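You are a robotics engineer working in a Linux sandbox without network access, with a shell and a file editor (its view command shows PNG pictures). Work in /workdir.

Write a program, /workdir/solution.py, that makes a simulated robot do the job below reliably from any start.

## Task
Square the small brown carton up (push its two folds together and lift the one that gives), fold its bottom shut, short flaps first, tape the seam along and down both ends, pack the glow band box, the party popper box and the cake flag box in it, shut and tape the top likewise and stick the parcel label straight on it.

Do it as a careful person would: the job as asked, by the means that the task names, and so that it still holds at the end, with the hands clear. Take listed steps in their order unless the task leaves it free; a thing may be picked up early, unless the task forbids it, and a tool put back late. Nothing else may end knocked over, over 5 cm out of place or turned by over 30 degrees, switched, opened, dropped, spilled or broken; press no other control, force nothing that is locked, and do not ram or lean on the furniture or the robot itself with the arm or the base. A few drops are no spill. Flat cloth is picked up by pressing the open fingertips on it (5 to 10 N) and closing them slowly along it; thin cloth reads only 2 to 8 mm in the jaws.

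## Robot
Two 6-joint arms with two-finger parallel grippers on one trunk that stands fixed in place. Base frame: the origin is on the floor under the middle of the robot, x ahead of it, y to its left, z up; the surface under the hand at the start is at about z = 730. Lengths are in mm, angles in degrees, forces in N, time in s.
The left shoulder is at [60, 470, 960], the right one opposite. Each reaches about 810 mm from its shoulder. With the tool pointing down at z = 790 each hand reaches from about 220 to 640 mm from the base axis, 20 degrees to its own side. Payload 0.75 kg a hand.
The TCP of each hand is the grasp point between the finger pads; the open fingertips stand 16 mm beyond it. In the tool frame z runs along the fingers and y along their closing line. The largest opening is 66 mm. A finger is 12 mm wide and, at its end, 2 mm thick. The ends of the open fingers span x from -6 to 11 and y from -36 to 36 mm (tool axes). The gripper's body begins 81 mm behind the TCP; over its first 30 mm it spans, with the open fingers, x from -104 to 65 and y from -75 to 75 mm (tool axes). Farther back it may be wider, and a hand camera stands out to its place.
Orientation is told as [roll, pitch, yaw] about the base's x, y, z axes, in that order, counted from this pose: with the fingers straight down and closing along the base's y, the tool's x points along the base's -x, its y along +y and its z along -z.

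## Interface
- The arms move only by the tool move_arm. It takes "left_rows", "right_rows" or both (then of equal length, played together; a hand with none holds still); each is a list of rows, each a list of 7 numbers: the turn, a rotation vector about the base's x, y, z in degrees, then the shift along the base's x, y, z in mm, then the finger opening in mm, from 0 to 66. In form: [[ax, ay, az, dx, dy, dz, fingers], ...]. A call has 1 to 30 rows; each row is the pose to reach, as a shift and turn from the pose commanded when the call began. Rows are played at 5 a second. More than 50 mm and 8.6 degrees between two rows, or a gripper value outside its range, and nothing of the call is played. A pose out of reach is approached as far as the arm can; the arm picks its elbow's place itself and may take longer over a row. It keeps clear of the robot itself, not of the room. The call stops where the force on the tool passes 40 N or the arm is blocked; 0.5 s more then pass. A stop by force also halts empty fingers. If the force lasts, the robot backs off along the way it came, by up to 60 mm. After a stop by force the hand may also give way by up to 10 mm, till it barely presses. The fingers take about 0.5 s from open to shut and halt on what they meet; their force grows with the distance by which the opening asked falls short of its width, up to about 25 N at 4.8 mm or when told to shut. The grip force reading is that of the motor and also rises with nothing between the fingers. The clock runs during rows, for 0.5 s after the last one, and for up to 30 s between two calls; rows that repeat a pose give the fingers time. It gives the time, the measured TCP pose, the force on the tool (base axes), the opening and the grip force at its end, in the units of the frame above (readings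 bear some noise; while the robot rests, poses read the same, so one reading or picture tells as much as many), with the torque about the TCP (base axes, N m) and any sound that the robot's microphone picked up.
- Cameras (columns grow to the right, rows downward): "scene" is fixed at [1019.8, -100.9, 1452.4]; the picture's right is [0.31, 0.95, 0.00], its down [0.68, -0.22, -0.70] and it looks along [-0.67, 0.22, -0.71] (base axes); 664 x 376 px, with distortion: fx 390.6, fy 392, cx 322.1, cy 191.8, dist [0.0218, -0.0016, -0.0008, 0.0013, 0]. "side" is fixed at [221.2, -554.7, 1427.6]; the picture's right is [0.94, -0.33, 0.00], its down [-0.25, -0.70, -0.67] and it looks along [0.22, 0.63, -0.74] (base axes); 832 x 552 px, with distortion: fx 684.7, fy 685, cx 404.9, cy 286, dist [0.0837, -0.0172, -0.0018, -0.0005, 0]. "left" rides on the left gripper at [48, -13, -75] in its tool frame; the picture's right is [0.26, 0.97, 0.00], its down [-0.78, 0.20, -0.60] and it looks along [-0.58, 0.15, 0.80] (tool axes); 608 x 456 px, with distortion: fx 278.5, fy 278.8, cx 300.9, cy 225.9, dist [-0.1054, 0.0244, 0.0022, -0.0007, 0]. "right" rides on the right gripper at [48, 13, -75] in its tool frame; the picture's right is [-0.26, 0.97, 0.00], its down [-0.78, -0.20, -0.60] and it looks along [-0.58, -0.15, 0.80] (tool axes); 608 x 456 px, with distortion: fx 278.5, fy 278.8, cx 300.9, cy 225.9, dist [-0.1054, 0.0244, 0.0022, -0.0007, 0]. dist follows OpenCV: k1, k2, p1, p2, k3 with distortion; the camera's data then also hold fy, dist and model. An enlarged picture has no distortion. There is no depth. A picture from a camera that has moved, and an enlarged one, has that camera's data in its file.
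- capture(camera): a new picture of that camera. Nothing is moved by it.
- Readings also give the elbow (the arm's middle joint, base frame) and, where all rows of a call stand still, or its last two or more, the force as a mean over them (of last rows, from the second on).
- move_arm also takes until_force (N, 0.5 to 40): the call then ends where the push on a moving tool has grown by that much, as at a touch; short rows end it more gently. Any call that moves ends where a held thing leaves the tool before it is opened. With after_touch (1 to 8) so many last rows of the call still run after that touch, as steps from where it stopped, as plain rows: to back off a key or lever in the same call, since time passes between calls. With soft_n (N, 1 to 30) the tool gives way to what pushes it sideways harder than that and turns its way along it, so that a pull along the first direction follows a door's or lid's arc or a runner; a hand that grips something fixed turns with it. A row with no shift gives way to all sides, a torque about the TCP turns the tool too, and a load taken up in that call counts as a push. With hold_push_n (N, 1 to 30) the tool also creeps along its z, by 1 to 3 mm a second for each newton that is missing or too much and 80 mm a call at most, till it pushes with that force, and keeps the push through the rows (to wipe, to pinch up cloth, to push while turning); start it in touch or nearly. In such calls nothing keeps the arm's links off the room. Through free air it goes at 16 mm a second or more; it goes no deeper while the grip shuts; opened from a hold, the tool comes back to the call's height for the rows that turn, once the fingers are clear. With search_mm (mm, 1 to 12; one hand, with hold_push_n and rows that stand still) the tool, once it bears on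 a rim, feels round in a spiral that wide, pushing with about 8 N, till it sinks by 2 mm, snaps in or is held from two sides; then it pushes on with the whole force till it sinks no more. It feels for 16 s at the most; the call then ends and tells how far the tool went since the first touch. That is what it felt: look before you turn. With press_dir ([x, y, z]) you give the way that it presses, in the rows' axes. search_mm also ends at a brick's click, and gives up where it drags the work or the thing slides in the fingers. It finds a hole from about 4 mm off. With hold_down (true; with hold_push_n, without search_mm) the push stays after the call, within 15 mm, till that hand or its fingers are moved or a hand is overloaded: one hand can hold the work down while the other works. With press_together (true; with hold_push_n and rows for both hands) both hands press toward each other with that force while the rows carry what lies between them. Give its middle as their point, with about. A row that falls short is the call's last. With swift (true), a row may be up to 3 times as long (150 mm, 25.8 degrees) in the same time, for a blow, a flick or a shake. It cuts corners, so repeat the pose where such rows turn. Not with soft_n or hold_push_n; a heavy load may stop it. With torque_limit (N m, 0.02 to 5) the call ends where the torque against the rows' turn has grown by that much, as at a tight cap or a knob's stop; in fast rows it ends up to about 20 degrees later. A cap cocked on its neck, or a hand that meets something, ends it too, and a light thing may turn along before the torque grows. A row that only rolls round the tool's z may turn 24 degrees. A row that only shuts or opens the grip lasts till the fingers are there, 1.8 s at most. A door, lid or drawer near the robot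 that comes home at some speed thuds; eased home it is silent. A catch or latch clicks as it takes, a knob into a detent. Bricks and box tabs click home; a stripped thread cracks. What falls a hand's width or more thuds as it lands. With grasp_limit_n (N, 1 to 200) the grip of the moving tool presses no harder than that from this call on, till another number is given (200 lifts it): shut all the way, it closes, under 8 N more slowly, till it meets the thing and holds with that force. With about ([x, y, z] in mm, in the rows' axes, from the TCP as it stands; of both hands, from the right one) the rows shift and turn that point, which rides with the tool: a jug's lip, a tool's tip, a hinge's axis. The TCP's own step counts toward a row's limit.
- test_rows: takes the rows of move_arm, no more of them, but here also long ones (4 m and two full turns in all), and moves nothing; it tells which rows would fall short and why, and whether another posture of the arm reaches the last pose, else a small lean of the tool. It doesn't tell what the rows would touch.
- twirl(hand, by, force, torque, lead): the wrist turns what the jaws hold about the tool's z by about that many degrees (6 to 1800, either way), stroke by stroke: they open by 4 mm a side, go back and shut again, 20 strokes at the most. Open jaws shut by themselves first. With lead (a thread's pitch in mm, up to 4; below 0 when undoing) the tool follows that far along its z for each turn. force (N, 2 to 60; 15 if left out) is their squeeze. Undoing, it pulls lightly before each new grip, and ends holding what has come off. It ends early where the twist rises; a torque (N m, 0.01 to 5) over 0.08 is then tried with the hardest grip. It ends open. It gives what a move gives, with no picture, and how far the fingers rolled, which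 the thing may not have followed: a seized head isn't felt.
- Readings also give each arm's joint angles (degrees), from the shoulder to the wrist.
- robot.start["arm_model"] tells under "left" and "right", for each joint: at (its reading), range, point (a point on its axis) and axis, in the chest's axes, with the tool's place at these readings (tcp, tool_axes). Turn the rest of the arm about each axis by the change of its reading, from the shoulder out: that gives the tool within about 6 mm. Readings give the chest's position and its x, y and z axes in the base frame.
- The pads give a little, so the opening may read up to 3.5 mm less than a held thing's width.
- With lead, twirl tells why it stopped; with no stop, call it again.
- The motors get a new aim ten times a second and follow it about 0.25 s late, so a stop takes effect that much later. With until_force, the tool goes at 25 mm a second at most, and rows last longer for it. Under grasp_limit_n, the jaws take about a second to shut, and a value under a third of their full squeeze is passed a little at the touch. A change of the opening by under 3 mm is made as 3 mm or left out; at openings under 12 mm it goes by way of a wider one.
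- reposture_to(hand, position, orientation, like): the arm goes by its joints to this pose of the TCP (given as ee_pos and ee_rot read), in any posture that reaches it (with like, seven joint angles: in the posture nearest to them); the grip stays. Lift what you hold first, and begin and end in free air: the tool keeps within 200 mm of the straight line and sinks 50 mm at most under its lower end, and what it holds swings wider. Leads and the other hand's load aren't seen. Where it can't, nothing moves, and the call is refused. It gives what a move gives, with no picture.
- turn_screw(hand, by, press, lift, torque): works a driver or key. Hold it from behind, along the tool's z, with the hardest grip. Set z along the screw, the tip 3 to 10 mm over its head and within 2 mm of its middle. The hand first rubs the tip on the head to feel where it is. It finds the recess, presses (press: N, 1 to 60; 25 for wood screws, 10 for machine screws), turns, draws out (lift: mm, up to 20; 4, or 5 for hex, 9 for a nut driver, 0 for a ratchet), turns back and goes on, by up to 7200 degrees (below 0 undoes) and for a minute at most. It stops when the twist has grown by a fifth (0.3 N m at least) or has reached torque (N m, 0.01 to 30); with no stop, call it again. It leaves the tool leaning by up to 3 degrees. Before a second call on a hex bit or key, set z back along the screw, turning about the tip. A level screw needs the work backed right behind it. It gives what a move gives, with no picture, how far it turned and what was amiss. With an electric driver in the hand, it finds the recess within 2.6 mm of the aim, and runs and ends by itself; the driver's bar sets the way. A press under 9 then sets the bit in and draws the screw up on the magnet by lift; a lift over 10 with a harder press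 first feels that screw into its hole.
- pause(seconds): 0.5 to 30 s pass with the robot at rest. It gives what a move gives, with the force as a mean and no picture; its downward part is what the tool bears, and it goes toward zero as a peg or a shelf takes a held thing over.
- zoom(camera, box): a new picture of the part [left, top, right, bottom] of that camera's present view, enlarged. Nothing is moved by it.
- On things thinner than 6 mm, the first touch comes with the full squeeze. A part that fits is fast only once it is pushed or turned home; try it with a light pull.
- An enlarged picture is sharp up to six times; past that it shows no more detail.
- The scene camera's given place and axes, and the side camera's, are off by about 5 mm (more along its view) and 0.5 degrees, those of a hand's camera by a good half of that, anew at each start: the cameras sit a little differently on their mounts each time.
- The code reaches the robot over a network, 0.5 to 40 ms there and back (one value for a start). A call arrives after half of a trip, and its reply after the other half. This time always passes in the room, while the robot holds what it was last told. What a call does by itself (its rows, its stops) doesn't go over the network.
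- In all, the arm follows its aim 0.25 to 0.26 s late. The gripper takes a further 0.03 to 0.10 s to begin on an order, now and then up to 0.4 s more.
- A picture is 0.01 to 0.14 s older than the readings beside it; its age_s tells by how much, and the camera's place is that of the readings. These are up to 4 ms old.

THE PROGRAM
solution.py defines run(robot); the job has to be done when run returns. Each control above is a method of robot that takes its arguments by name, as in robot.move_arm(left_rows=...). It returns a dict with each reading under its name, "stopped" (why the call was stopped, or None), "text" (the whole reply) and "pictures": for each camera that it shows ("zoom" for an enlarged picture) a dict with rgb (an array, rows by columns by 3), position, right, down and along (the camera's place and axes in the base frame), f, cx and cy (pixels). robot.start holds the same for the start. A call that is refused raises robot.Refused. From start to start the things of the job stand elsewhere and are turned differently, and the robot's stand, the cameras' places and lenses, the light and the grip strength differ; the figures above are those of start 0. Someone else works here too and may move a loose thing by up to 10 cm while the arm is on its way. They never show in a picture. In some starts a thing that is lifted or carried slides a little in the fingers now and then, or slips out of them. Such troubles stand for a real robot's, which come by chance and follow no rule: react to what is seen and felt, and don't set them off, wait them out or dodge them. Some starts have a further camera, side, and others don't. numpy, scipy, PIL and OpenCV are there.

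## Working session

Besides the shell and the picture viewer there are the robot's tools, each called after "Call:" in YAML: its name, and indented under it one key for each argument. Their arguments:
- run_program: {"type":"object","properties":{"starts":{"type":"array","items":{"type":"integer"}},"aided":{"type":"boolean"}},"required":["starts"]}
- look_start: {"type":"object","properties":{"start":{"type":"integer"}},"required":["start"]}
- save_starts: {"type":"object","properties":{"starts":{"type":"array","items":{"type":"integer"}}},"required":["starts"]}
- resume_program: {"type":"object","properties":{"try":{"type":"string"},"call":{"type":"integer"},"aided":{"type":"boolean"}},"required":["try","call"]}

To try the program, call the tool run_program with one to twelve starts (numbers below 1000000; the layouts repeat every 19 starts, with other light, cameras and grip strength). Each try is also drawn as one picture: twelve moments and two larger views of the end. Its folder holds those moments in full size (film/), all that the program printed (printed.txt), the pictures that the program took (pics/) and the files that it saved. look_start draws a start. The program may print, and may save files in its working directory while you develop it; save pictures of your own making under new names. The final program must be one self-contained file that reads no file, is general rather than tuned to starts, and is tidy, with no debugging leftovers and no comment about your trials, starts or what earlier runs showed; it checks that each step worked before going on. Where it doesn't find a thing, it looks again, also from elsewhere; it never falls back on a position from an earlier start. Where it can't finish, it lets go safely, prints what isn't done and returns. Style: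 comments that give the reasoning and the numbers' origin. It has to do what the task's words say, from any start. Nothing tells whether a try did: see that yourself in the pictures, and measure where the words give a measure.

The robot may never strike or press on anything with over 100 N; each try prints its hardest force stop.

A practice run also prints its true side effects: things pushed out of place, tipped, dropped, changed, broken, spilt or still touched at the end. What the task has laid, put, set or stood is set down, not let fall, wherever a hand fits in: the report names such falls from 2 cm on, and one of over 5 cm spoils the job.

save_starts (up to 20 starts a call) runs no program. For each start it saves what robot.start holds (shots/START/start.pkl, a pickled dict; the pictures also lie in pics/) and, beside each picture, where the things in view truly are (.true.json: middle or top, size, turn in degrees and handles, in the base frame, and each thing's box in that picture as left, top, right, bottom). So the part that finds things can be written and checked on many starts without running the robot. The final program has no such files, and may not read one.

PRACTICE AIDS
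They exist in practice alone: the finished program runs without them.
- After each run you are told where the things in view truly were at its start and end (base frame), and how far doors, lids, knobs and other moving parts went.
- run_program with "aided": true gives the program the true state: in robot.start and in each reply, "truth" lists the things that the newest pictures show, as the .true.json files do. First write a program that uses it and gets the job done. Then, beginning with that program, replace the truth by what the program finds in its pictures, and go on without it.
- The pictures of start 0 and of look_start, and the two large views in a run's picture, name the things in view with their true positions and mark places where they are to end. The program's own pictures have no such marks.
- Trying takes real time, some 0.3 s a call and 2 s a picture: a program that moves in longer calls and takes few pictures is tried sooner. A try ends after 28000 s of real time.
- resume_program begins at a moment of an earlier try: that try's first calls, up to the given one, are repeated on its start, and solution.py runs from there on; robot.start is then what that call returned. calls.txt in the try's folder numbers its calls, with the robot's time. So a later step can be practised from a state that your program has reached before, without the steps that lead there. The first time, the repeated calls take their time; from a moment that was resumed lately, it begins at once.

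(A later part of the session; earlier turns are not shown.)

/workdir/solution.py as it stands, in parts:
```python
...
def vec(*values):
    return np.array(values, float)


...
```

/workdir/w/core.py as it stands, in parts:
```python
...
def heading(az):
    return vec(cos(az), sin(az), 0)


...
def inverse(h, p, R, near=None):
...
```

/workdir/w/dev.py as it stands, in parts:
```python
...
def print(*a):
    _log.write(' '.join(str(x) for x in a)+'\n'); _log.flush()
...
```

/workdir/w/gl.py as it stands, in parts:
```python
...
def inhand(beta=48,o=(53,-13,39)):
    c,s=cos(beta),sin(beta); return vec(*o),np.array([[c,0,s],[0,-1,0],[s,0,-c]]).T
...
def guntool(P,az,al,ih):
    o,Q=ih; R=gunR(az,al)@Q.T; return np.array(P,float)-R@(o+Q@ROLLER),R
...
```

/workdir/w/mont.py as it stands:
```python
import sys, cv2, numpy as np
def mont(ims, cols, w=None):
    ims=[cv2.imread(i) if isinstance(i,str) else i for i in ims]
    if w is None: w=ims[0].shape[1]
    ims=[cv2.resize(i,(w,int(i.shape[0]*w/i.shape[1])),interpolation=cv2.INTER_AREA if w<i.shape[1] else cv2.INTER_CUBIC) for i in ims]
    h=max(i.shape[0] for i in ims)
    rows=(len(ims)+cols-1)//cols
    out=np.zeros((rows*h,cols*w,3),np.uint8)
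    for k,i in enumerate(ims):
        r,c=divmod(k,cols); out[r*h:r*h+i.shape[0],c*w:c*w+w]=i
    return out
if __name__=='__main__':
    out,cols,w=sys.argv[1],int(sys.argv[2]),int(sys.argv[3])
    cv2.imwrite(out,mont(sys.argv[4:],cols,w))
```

```bash
cd /workdir; for r in 022 025 031 032 055; do echo "--- $r"; cut -c1-150 runs/${r}_start0/log.txt | head -34; done
```

```text
--- 022
dz [1.4, 1.9]
#14 touch l p=[400,223,749] e=[0.1,0.7,-0.5] er=0.5 F=[-7,6,5] w=50.2 q345=[35,31,-93]
#14 touch r p=[386,-164,752] e=[-0.8,0.4,-0.3] er=0.5 F=[-8,-8,4] w=50.0 q345=[38,29,-84]
#16 6 carton [397.0, 106.0, 733.0] yaw -92.0 tilt 0 LW=5 RW=5
#16 6 l p=[401,221,750] e=[1,-1.4,1] er=0.4 F=[-1,17,-3] w=50.0 q345=[36,31,-94]
#16 6 r p=[386,-165,759] e=[-0.2,-1.5,-5.9] er=1.2 F=[-1,-18,-7] w=50.0 q345=[35,30,-81]
#18 20 carton [397.0, 101.0, 732.0] yaw -92.0 tilt 0 LW=17 RW=17
#18 20 l p=[401,217,749] e=[1.5,1.7,-0.6] er=0.3 F=[-7,19,4] w=50.0 q345=[35,31,-92]
#18 20 r p=[385,-164,793] e=[-1.7,0.2,-5.4] er=0.8 F=[8,-6,-4] w=50.0 q345=[32,34,-77]
#20 45 carton [396.0, 60.0, 732.0] yaw -92.0 tilt 0 LW=42 RW=42
#20 45 l p=[400,177,749] e=[1.6,2.4,-1.2] er=0.3 F=[-8,12,4] w=50.0 q345=[33,32,-85]
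#20 45 r p=[386,-172,850] e=[-0.7,-1.8,-3.1] er=1.0 F=[-3,-7,-3] w=50.0 q345=[26,42,-70]
#22 70 carton [394.0, 20.0, 734.0] yaw -91.0 tilt 1 LW=69 RW=69
#22 70 l p=[397,141,749] e=[0,3.4,-0.6] er=0.5 F=[0,5,6] w=50.0 q345=[71,34,-121]
#22 70 r p=[385,-158,888] e=[-2,-0.6,0.5] er=0.2 F=[-1,-6,-2] w=50.0 q345=[23,47,-66]
#24 90 carton [393.0, 10.0, 735.0] yaw -91.0 tilt 2 LW=92 RW=92
#24 90 l p=[397,133,748] e=[-0.3,2.2,-0.1] er=0.3 F=[2,4,4] w=50.0 q345=[92,45,-145]
#24 90 r p=[386,-111,900] e=[-2.1,3.2,3.4] er=0.2 F=[-8,-8,5] w=49.8 q345=[21,49,-58]
#27 back80 carton [392.0, 10.0, 735.0] yaw -91.0 tilt 2 LW=80 RW=80
#27 back80 l p=[396,133,747] e=[-0.8,1.9,-0.2] er=0.2 F=[1,2,6] w=50.2 q345=[93,45,-145]
#27 back80 r p=[388,-142,897] e=[0.2,-1.2,2.2] er=0.3 F=[7,4,0] w=50.0 q345=[22,48,-63]
#30 back70 carton [392.0, 10.0, 735.0] yaw -92.0 tilt 2 LW=70 RW=70
#30 back70 l p=[396,133,747] e=[-0.8,1.9,-0.2] er=0.1 F=[0,2,5] w=50.2 q345=[92,46,-145]
#30 back70 r p=[387,-168,888] e=[-0.1,-2.4,0.6] er=0.5 F=[8,4,-1] w=50.0 q345=[24,47,-67]
#33 back60 carton [392.0, 10.0, 735.0] yaw -92.0 tilt 2 LW=59 RW=59
#33 back60 l p=[396,133,747] e=[-0.8,1.9,-0.2] er=0.1 F=[1,3,6] w=50.2 q345=[92,46,-145]
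#33 back60 r p=[386,-192,877] e=[0,-2.4,-0.2] er=0.4 F=[9,4,-2] w=50.0 q345=[25,45,-72]
--- 025
#26 104 carton [394.0, 10.0, 736.0] yaw -92.0 tilt 2 LW=103 RW=103
#26 104 r p=[388,-83,898] e=[-1.9,-4.7,5.6] er=0.5 F=[-13,-19,20] w=50.0 q345=[18,51,-53]
#29 left gone carton [393.0, 10.0, 732.0] yaw -91.0 tilt 0 LW=104 RW=104
#29 left gone r p=[387,-77,897] e=[-2.2,1,4.2] er=0.4 F=[-3,-2,17] w=50.0 q345=[19,50,-54]
#31 108 carton [393.0, 10.0, 732.0] yaw -91.0 tilt 0 LW=108 RW=108
#31 108 r p=[388,-67,894] e=[-2.2,1,3.9] er=0.7 F=[-5,-3,15] w=49.8 q345=[17,52,-50]
#33 112 carton [393.0, 9.0, 732.0] yaw -91.0 tilt 0 LW=112 RW=112
#33 112 r p=[388,-56,890] e=[-2.5,1.8,3.5] er=1.0 F=[-5,-3,13] w=49.8 q345=[14,54,-46]
#35 118 carton [390.0, -27.0, 732.0] yaw -92.0 tilt 0 LW=131 RW=131
#35 118 r p=[386,-49,866] e=[-5.1,-6.6,-14.2] er=2.3 F=[-9,-9,2] w=50.0 q345=[10,59,-43]
#37 126 carton [394.0, -18.0, 732.0] yaw -91.0 tilt 0 LW=135 RW=135
#37 126 r p=[390,-31,860] e=[-1.4,-7,-10.5] er=1.9 F=[-10,-13,2] w=50.0 q345=[6,64,-39]
#39 134 carton [398.0, 0.0, 732.0] yaw -92.0 tilt 0 LW=135 RW=135
#39 134 r p=[394,-12,860] e=[2,-5.5,2.4] er=1.1 F=[-10,-15,11] w=49.5 q345=[3,71,-35]
#41 140 carton [401.0, 10.0, 732.0] yaw -92.0 tilt 0 LW=135 RW=135
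#41 140 r p=[398,-1,859] e=[5.4,-5.4,13.4] er=0.6 F=[-9,-19,17] w=50.2 q345=[1,77,-34]
#43 92 carton [396.0, -9.0, 732.0] yaw -92.0 tilt 0 LW=100 RW=100
#43 92 r p=[389,-110,894] e=[0.6,-0.8,-3.1] er=0.8 F=[9,8,0] w=50.0 q345=[20,50,-58]
#45 off carton [396.0, -9.0, 732.0] yaw -92.0 tilt 0 LW=90 RW=90
#45 off r p=[388,-128,909] e=[0.6,-0.9,-2.4] er=0.6 F=[8,8,-2] w=50.0 q345=[21,51,-59]
#47 wait carton [396.0, -9.0, 732.0] yaw -92.0 tilt 0 LW=89 RW=89
#47 wait r p=[387,-130,911] e=[-0.7,-2.9,-0.8] er=0.7 F=[4,4,-3] w=50.0 q345=[21,51,-59]
--- 031
#56 clamp carton [400.0, -5.0, 732.0] yaw -91.0 tilt 0 LW=90 RW=90
#56 clamp l p=[387,123,843] e=[-2.3,0.4,0.1] er=0.5 F=[-6,17,6] w=50.0 q345=[-63,-73,-27]
#56 clamp r p=[381,-138,843] e=[0.8,-0.6,0.1] er=0.6 F=[-6,-16,7] w=50.0 q345=[-58,-73,-31]
#58 up carton [396.0, -3.0, 833.0] yaw -91.0 tilt 1 LW=88 RW=88
#58 up l p=[384,122,943] e=[-5.2,-0.1,-5.8] er=1.5 F=[1,12,-7] w=50.0 q345=[-68,-66,-11]
#58 up r p=[380,-139,946] e=[-0.2,-1.2,-2.9] er=1.2 F=[2,-12,-6] w=50.0 q345=[-63,-65,-14]
#60 rolled carton [317.0, 22.0, 905.0] yaw -88.0 tilt 90 LW=88 RW=88
#60 rolled l p=[429,150,925] e=[-5,0.3,-1.3] er=0.9 F=[-9,11,3] w=50.0 q345=[-87,-78,87]
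#60 rolled r p=[433,-111,925] e=[-1.4,-0.7,-1] er=1.0 F=[-10,-12,2] w=50.0 q345=[-84,-74,90]
#63 down carton [323.0, 24.0, 856.0] yaw -88.0 tilt 90 BTF=2 LW=88 RW=88
#63 down l p=[436,151,876] e=[2.2,0.9,9.5] er=1.2 F=[-8,16,12] w=48.8 q345=[-85,-79,80]
#63 down r p=[438,-111,873] e=[4.3,-0.9,6.4] er=0.6 F=[-9,-17,9] w=49.2 q345=[-81,-75,82]
#66 off carton [320.0, 25.0, 856.0] yaw -88.0 tilt 90 BTF=1 LW=87 RW=87
#66 off l p=[428,202,1015] e=[-5.7,1.8,-3.2] er=1.0 F=[-1,-2,-5] w=50.0 q345=[-94,-83,99]
#66 off r p=[433,-161,1016] e=[-1.6,-0.7,-2.8] er=1.2 F=[-2,0,-5] w=50.0 q345=[-91,-78,101]
--- 032
#74 30 carton [323.0, 27.0, 856.0] yaw -88.0 tilt 90 BTF=1 LBF=25 LW=88 RBF=25 RW=88
#74 30 l p=[396,154,956] e=[3.7,1.5,6.8] er=0.8 F=[-8,10,4] w=65.5 q345=[12,63,36]
#74 30 r p=[406,-108,958] e=[4.9,-4.9,7.9] er=0.9 F=[-8,-11,3] w=65.5 q345=[11,67,36]
#76 60 carton [321.0, 27.0, 856.0] yaw -88.0 tilt 90 BTF=1 FTF=1 LBF=52 LW=88 RBF=53 RW=88
#76 60 l p=[394,142,937] e=[1.5,-0.8,8.2] er=1.2 F=[3,0,9] w=66.0 q345=[12,60,36]
#76 60 r p=[404,-94,939] e=[2.6,-1.2,9.7] er=1.2 F=[4,1,10] w=66.0 q345=[12,64,37]
#78 90 carton [320.0, 27.0, 856.0] yaw -88.0 tilt 90 BTF=1 FTF=2 LBF=83 LW=88 RBF=80 RW=88
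#78 90 l p=[394,133,915] e=[0.7,-3.8,6.1] er=1.1 F=[2,-3,8] w=66.0 q345=[16,54,33]
#78 90 r p=[403,-85,918] e=[2.4,1.8,9.7] er=1.2 F=[3,4,8] w=66.0 q345=[15,59,34]
#80 120 carton [319.0, 27.0, 856.0] yaw -88.0 tilt 90 BTF=1 FTF=2 LBF=112 LW=88 RBF=112 RW=88
#80 120 l p=[392,136,894] e=[-0.8,-4.8,6.9] er=0.9 F=[2,-4,7] w=66.0 q345=[21,48,28]
#80 120 r p=[402,-88,895] e=[0.7,3,7.2] er=0.9 F=[4,7,7] w=66.0 q345=[19,53,30]
#82 135 carton [318.0, 27.0, 856.0] yaw -88.0 tilt 90 BTF=1 FTF=3 LBF=129 LW=88 RBF=124 RW=88
#82 135 l p=[391,142,883] e=[-1.5,-4.6,5] er=0.8 F=[3,-6,4] w=66.0 q345=[23,45,25]
#82 135 r p=[401,-92,886] e=[-0.4,4.8,7.6] er=1.1 F=[10,12,1] w=66.0 q345=[22,50,26]
#84 off carton [319.0, 26.0, 856.0] yaw -88.0 tilt 90 BTF=1 FTF=2 LBF=66 LW=88 RBF=63 RW=88
#84 off l p=[392,162,1030] e=[-0.1,0.9,-0.1] er=0.6 F=[1,-1,-5] w=66.0 q345=[11,76,38]
#84 off r p=[404,-114,1033] e=[2,-2.5,2.5] er=0.9 F=[-2,-1,-6] w=66.0 q345=[10,81,39]
--- 055
#94 tilted carton [339.0, 28.0, 856.0] yaw -88.0 tilt 90 FBF=60 FTF=-9 LBF=89 LW=88 RBF=86 RW=88
#94 tilted l p=[385,116,925] e=[1.5,1.6,1.4] er=0.3 F=[-4,4,15] w=14.0 q345=[75,83,-63]
#94 tilted r p=[391,-61,927] e=[1.6,0,3.1] er=0.9 F=[-10,-6,15] w=13.5 q345=[75,83,-56]
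#96 right out carton [340.0, 28.0, 856.0] yaw -88.0 tilt 90 FBF=59 FTF=-10 LBF=89 LW=88 RBF=86 RW=88
#96 right out l p=[386,115,926] e=[2.1,1.3,1.5] er=0.4 F=[-4,4,17] w=14.8 q345=[75,83,-63]
#96 right out r p=[424,-111,951] e=[0.2,2.5,1.6] er=0.3 F=[-4,-0,-5] w=30.8 q345=[71,91,-53]
#100 over carton [340.0, 28.0, 856.0] yaw -87.0 tilt 90 BTF=12 FBF=70 FTF=-9 LBF=89 LW=87 RBF=88 RW=87
#100 over l p=[386,115,925] e=[2.1,1.4,0.9] er=0.4 F=[-2,2,14] w=13.2 q345=[75,83,-62]
#100 over r p=[383,-6,943] e=[-3.5,-0.9,2] er=0.6 F=[-10,-11,5] w=0.0 q345=[7,52,-45]
#102 left out carton [342.0, 27.0, 856.0] yaw -87.0 tilt 90 BTF=12 FBF=72 FTF=-3 LBF=89 LW=87 RBF=88 RW=87
#102 left out l p=[413,170,948] e=[-0.9,0.5,-1.2] er=0.3 F=[-2,-1,-6] w=30.2 q345=[70,91,-60]
#102 left out r p=[384,-6,943] e=[-2.3,-1.2,1.6] er=0.8 F=[-7,-7,5] w=0.0 q345=[8,52,-45]
#104 near 90 carton [341.0, 27.0, 856.0] yaw -87.0 tilt 90 BTF=12 FBF=90 FTF=-2 LBF=90 LW=87 RBF=90 RW=87
#104 near 90 l p=[414,170,949] e=[-0.2,0.9,-0.7] er=0.4 F=[0,-1,-5] w=30.2 q345=[70,91,-60]
#104 near 90 r p=[390,-6,928] e=[-3.5,-1.4,2.9] er=0.6 F=[-10,-12,14] w=0.0 q345=[16,63,-48]
#108 far 90 carton [338.0, 28.0, 856.0] yaw -85.0 tilt 90 BBF=90 BTF=4 FBF=90 FTF=-1 LBF=90 LW=87 RBF=90 RW=87
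#108 far 90 l p=[410,115,927] e=[-4.4,1.4,2] er=0.8 F=[-1,2,18] w=65.5 q345=[38,48,-76]
#108 far 90 r p=[388,-3,928] e=[-4.8,1.2,2.7] er=0.9 F=[-4,-3,14] w=0.0 q345=[17,63,-48]
#112 held carton [338.0, 28.0, 856.0] yaw -85.0 tilt 90 BBF=90 BTF=2 FBF=90 FTF=-1 LBF=90 LW=87 RBF=90 RW=87
#112 held l p=[410,112,927] e=[-3.9,1.5,2] er=0.7 F=[-6,6,14] w=65.5 q345=[19,57,-58]
#112 held r p=[394,-103,1046] e=[-3,1.2,0.8] er=0.6 F=[10,8,3] w=0.0 q345=[17,76,-53]
```

```bash
cd /workdir; ls runs/0{3,4,5,6,7}*_start0/pics/ | grep -E "runs|(right|left).png" | grep -v "^000_" | tr '\n' ' ' | sed 's/runs\//\nruns\//g' | grep png; python3 w/mont.py w/m1.png 3 608 $(ls runs/071_start0/pics/*_right.png runs/057_start0/pics/*_right.png| grep -v /000_ | head -3) runs/077_start22/pics/0{18,19}_*.png runs/077_start25/pics/019_right.png
```

```text
runs/037_start0/pics/: 202_right.png 
runs/044_start0/pics/: 240_left.png 243_left.png 246_left.png 249_left.png 252_left.png 255_left.png 258_left.png 261_left.png 264_left.png 
runs/045_start0/pics/: 002_right.png 005_right.png 
runs/046_start0/pics/: 242_left.png 245_left.png 248_left.png 251_left.png 254_left.png 257_left.png 260_left.png 263_left.png 266_left.png 269_left.png 
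runs/056_start0/pics/: 150_right.png 
runs/057_start0/pics/: 151_right.png 
runs/063_start0/pics/: 249_right.png 
runs/068_start0/pics/: 397_right.png 399_right.png 401_right.png 
runs/069_start0/pics/: 431_left.png 
runs/071_start0/pics/: 497_right.png 565_right.png 
runs/072_start0/pics/: 599_right.png 604_left.png 606_left.png 
runs/073_start0/pics/: 616_left.png 628_left.png 
```

View /workdir/w/m1.png

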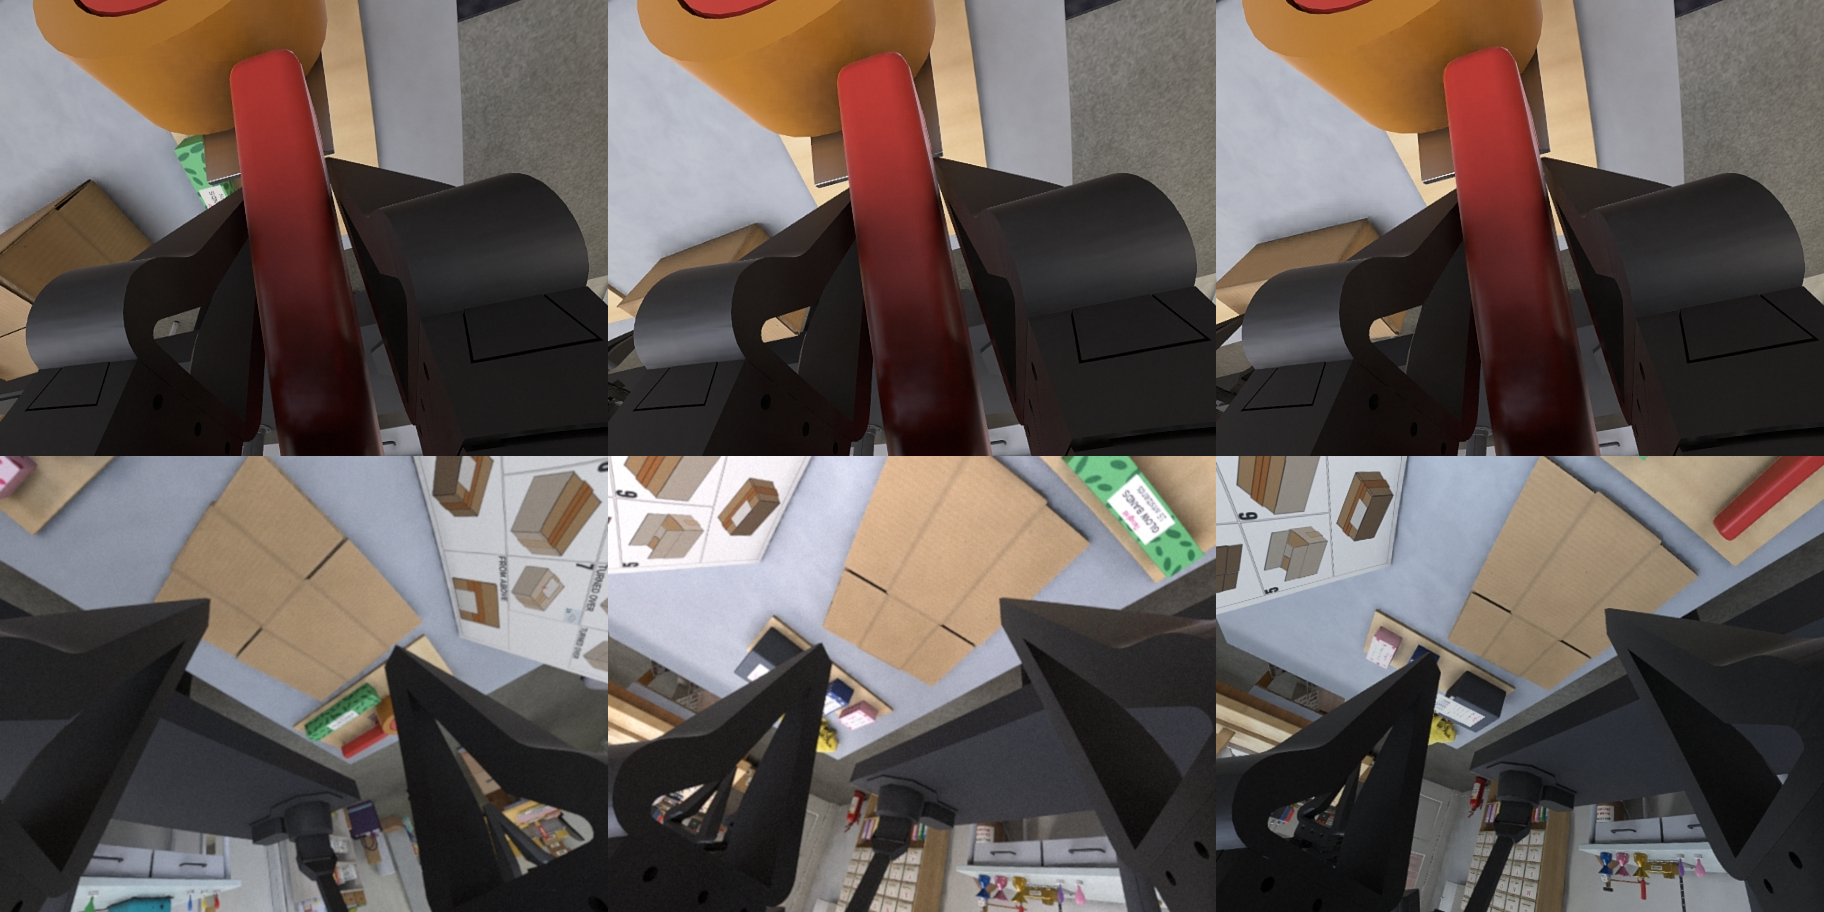

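```bash
cd /workdir; cat > /tmp/k.py <<'E'
for f in('core','gl'): exec(open(f'/workdir/w/{f}.py').read())
np.set_printoptions(precision=0,suppress=True,linewidth=150)
for zc in(856,782):
  for cx,cy in((350,0),(385,10),(325,-10)):
    for az in(72,82,92,102):
        c=vec(cx,cy,zc); u=heading(az); ih=inhand(48.5,(49,-16,41)); T=c+64.5*Z; E=c+52.5*Z-113.5*u
        Q=np.array([inverse('right',*guntool(P,az+180,al,ih),vec(20,0,100,-90,70,160)) for P,al in((T+15*u,15),(T-104*u-22*Z,15),(E-12*u-56*Z,5),(E-110*u-30*Z,10))])
        print(zc,cx,az,Q[0],Q[:,3:].min(0),Q[:,3:].max(0),guntool(E-12*u-56*Z,az+180,5,ih)[0])
E
python3 /tmp/k.py
```

```text
856 350 72 [ 23.  10. 122.  80.  84. 149.] [ 42.  84. 107.] [ 80. 103. 149.] [ 240. -307.  905.]
856 350 82 [ 21.  19. 108.  73.  94. 151.] [ 41.  94. 116.] [ 73. 111. 151.] [ 295. -322.  905.]
856 350 92 [ 20.  28.  93.  67. 104. 154.] [ 41. 104. 123.] [ 67. 122. 154.] [ 352. -327.  905.]
856 350 102 [ 21.  38.  74.  65. 115. 159.] [ 44. 115. 131.] [ 65. 135. 159.] [ 409. -321.  905.]
856 385 72 [ 22.  15. 114.  80.  85. 151.] [ 47.  85. 112.] [ 80. 103. 151.] [ 275. -297.  905.]
856 385 82 [ 20.  24.  99.  73.  96. 155.] [ 45.  96. 120.] [ 73. 113. 155.] [ 330. -312.  905.]
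856 385 92 [ 20.  34.  82.  69. 107. 159.] [ 45. 107. 128.] [ 69. 124. 159.] [ 387. -317.  905.]
856 385 102 [ 21.  46.  59.  68. 118. 166.] [ 51. 118. 139.] [ 68. 139. 166.] [ 444. -311.  905.]
856 325 72 [ 23.   6. 128.  81.  83. 147.] [ 37.  83. 104.] [ 81. 103. 147.] [ 215. -317.  905.]
856 325 82 [ 20.  14. 115.  72.  94. 149.] [ 38.  94. 112.] [ 72. 111. 149.] [ 270. -332.  905.]
856 325 92 [ 20.  24. 100.  67. 103. 151.] [ 38. 103. 119.] [ 67. 120. 151.] [ 327. -337.  905.]
856 325 102 [ 21.  33.  83.  63. 113. 155.] [ 39. 113. 127.] [ 63. 132. 155.] [ 384. -331.  905.]
782 350 72 [ 23.  21. 124.  82.  82. 135.] [41. 82. 96.] [ 82.  91. 135.] [ 240. -307.  831.]
782 350 82 [ 21.  28. 111.  72.  91. 140.] [ 39.  91. 108.] [ 72. 103. 140.] [ 295. -322.  831.]
782 350 92 [ 20.  36.  95.  65. 100. 145.] [ 38. 100. 117.] [ 65. 115. 145.] [ 352. -327.  831.]
782 350 102 [ 21.  45.  76.  61. 111. 150.] [ 39. 111. 126.] [ 61. 129. 150.] [ 409. -321.  831.]
782 385 72 [ 22.  25. 116.  81.  83. 139.] [ 46.  83. 102.] [ 81.  93. 139.] [ 275. -297.  831.]
782 385 82 [ 20.  33. 101.  72.  92. 144.] [ 42.  92. 113.] [ 72. 105. 144.] [ 330. -312.  831.]
782 385 92 [ 20.  41.  84.  66. 103. 150.] [ 41. 103. 122.] [ 66. 118. 150.] [ 387. -317.  831.]
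782 385 102 [ 21.  52.  62.  64. 114. 156.] [ 46. 114. 134.] [ 64. 134. 156.] [ 444. -311.  831.]
782 325 72 [ 23.  18. 130.  83.  81. 132.] [36. 81. 92.] [ 83.  89. 132.] [ 215. -317.  831.]
782 325 82 [ 20.  25. 117.  72.  90. 137.] [ 35.  90. 104.] [ 72. 101. 137.] [ 270. -332.  831.]
782 325 92 [ 20.  32. 102.  65.  99. 141.] [ 35.  99. 113.] [ 65. 113. 141.] [ 327. -337.  831.]
782 325 102 [ 21.  41.  85.  60. 109. 146.] [ 36. 109. 121.] [ 60. 126. 146.] [ 384. -331.  831.]
```

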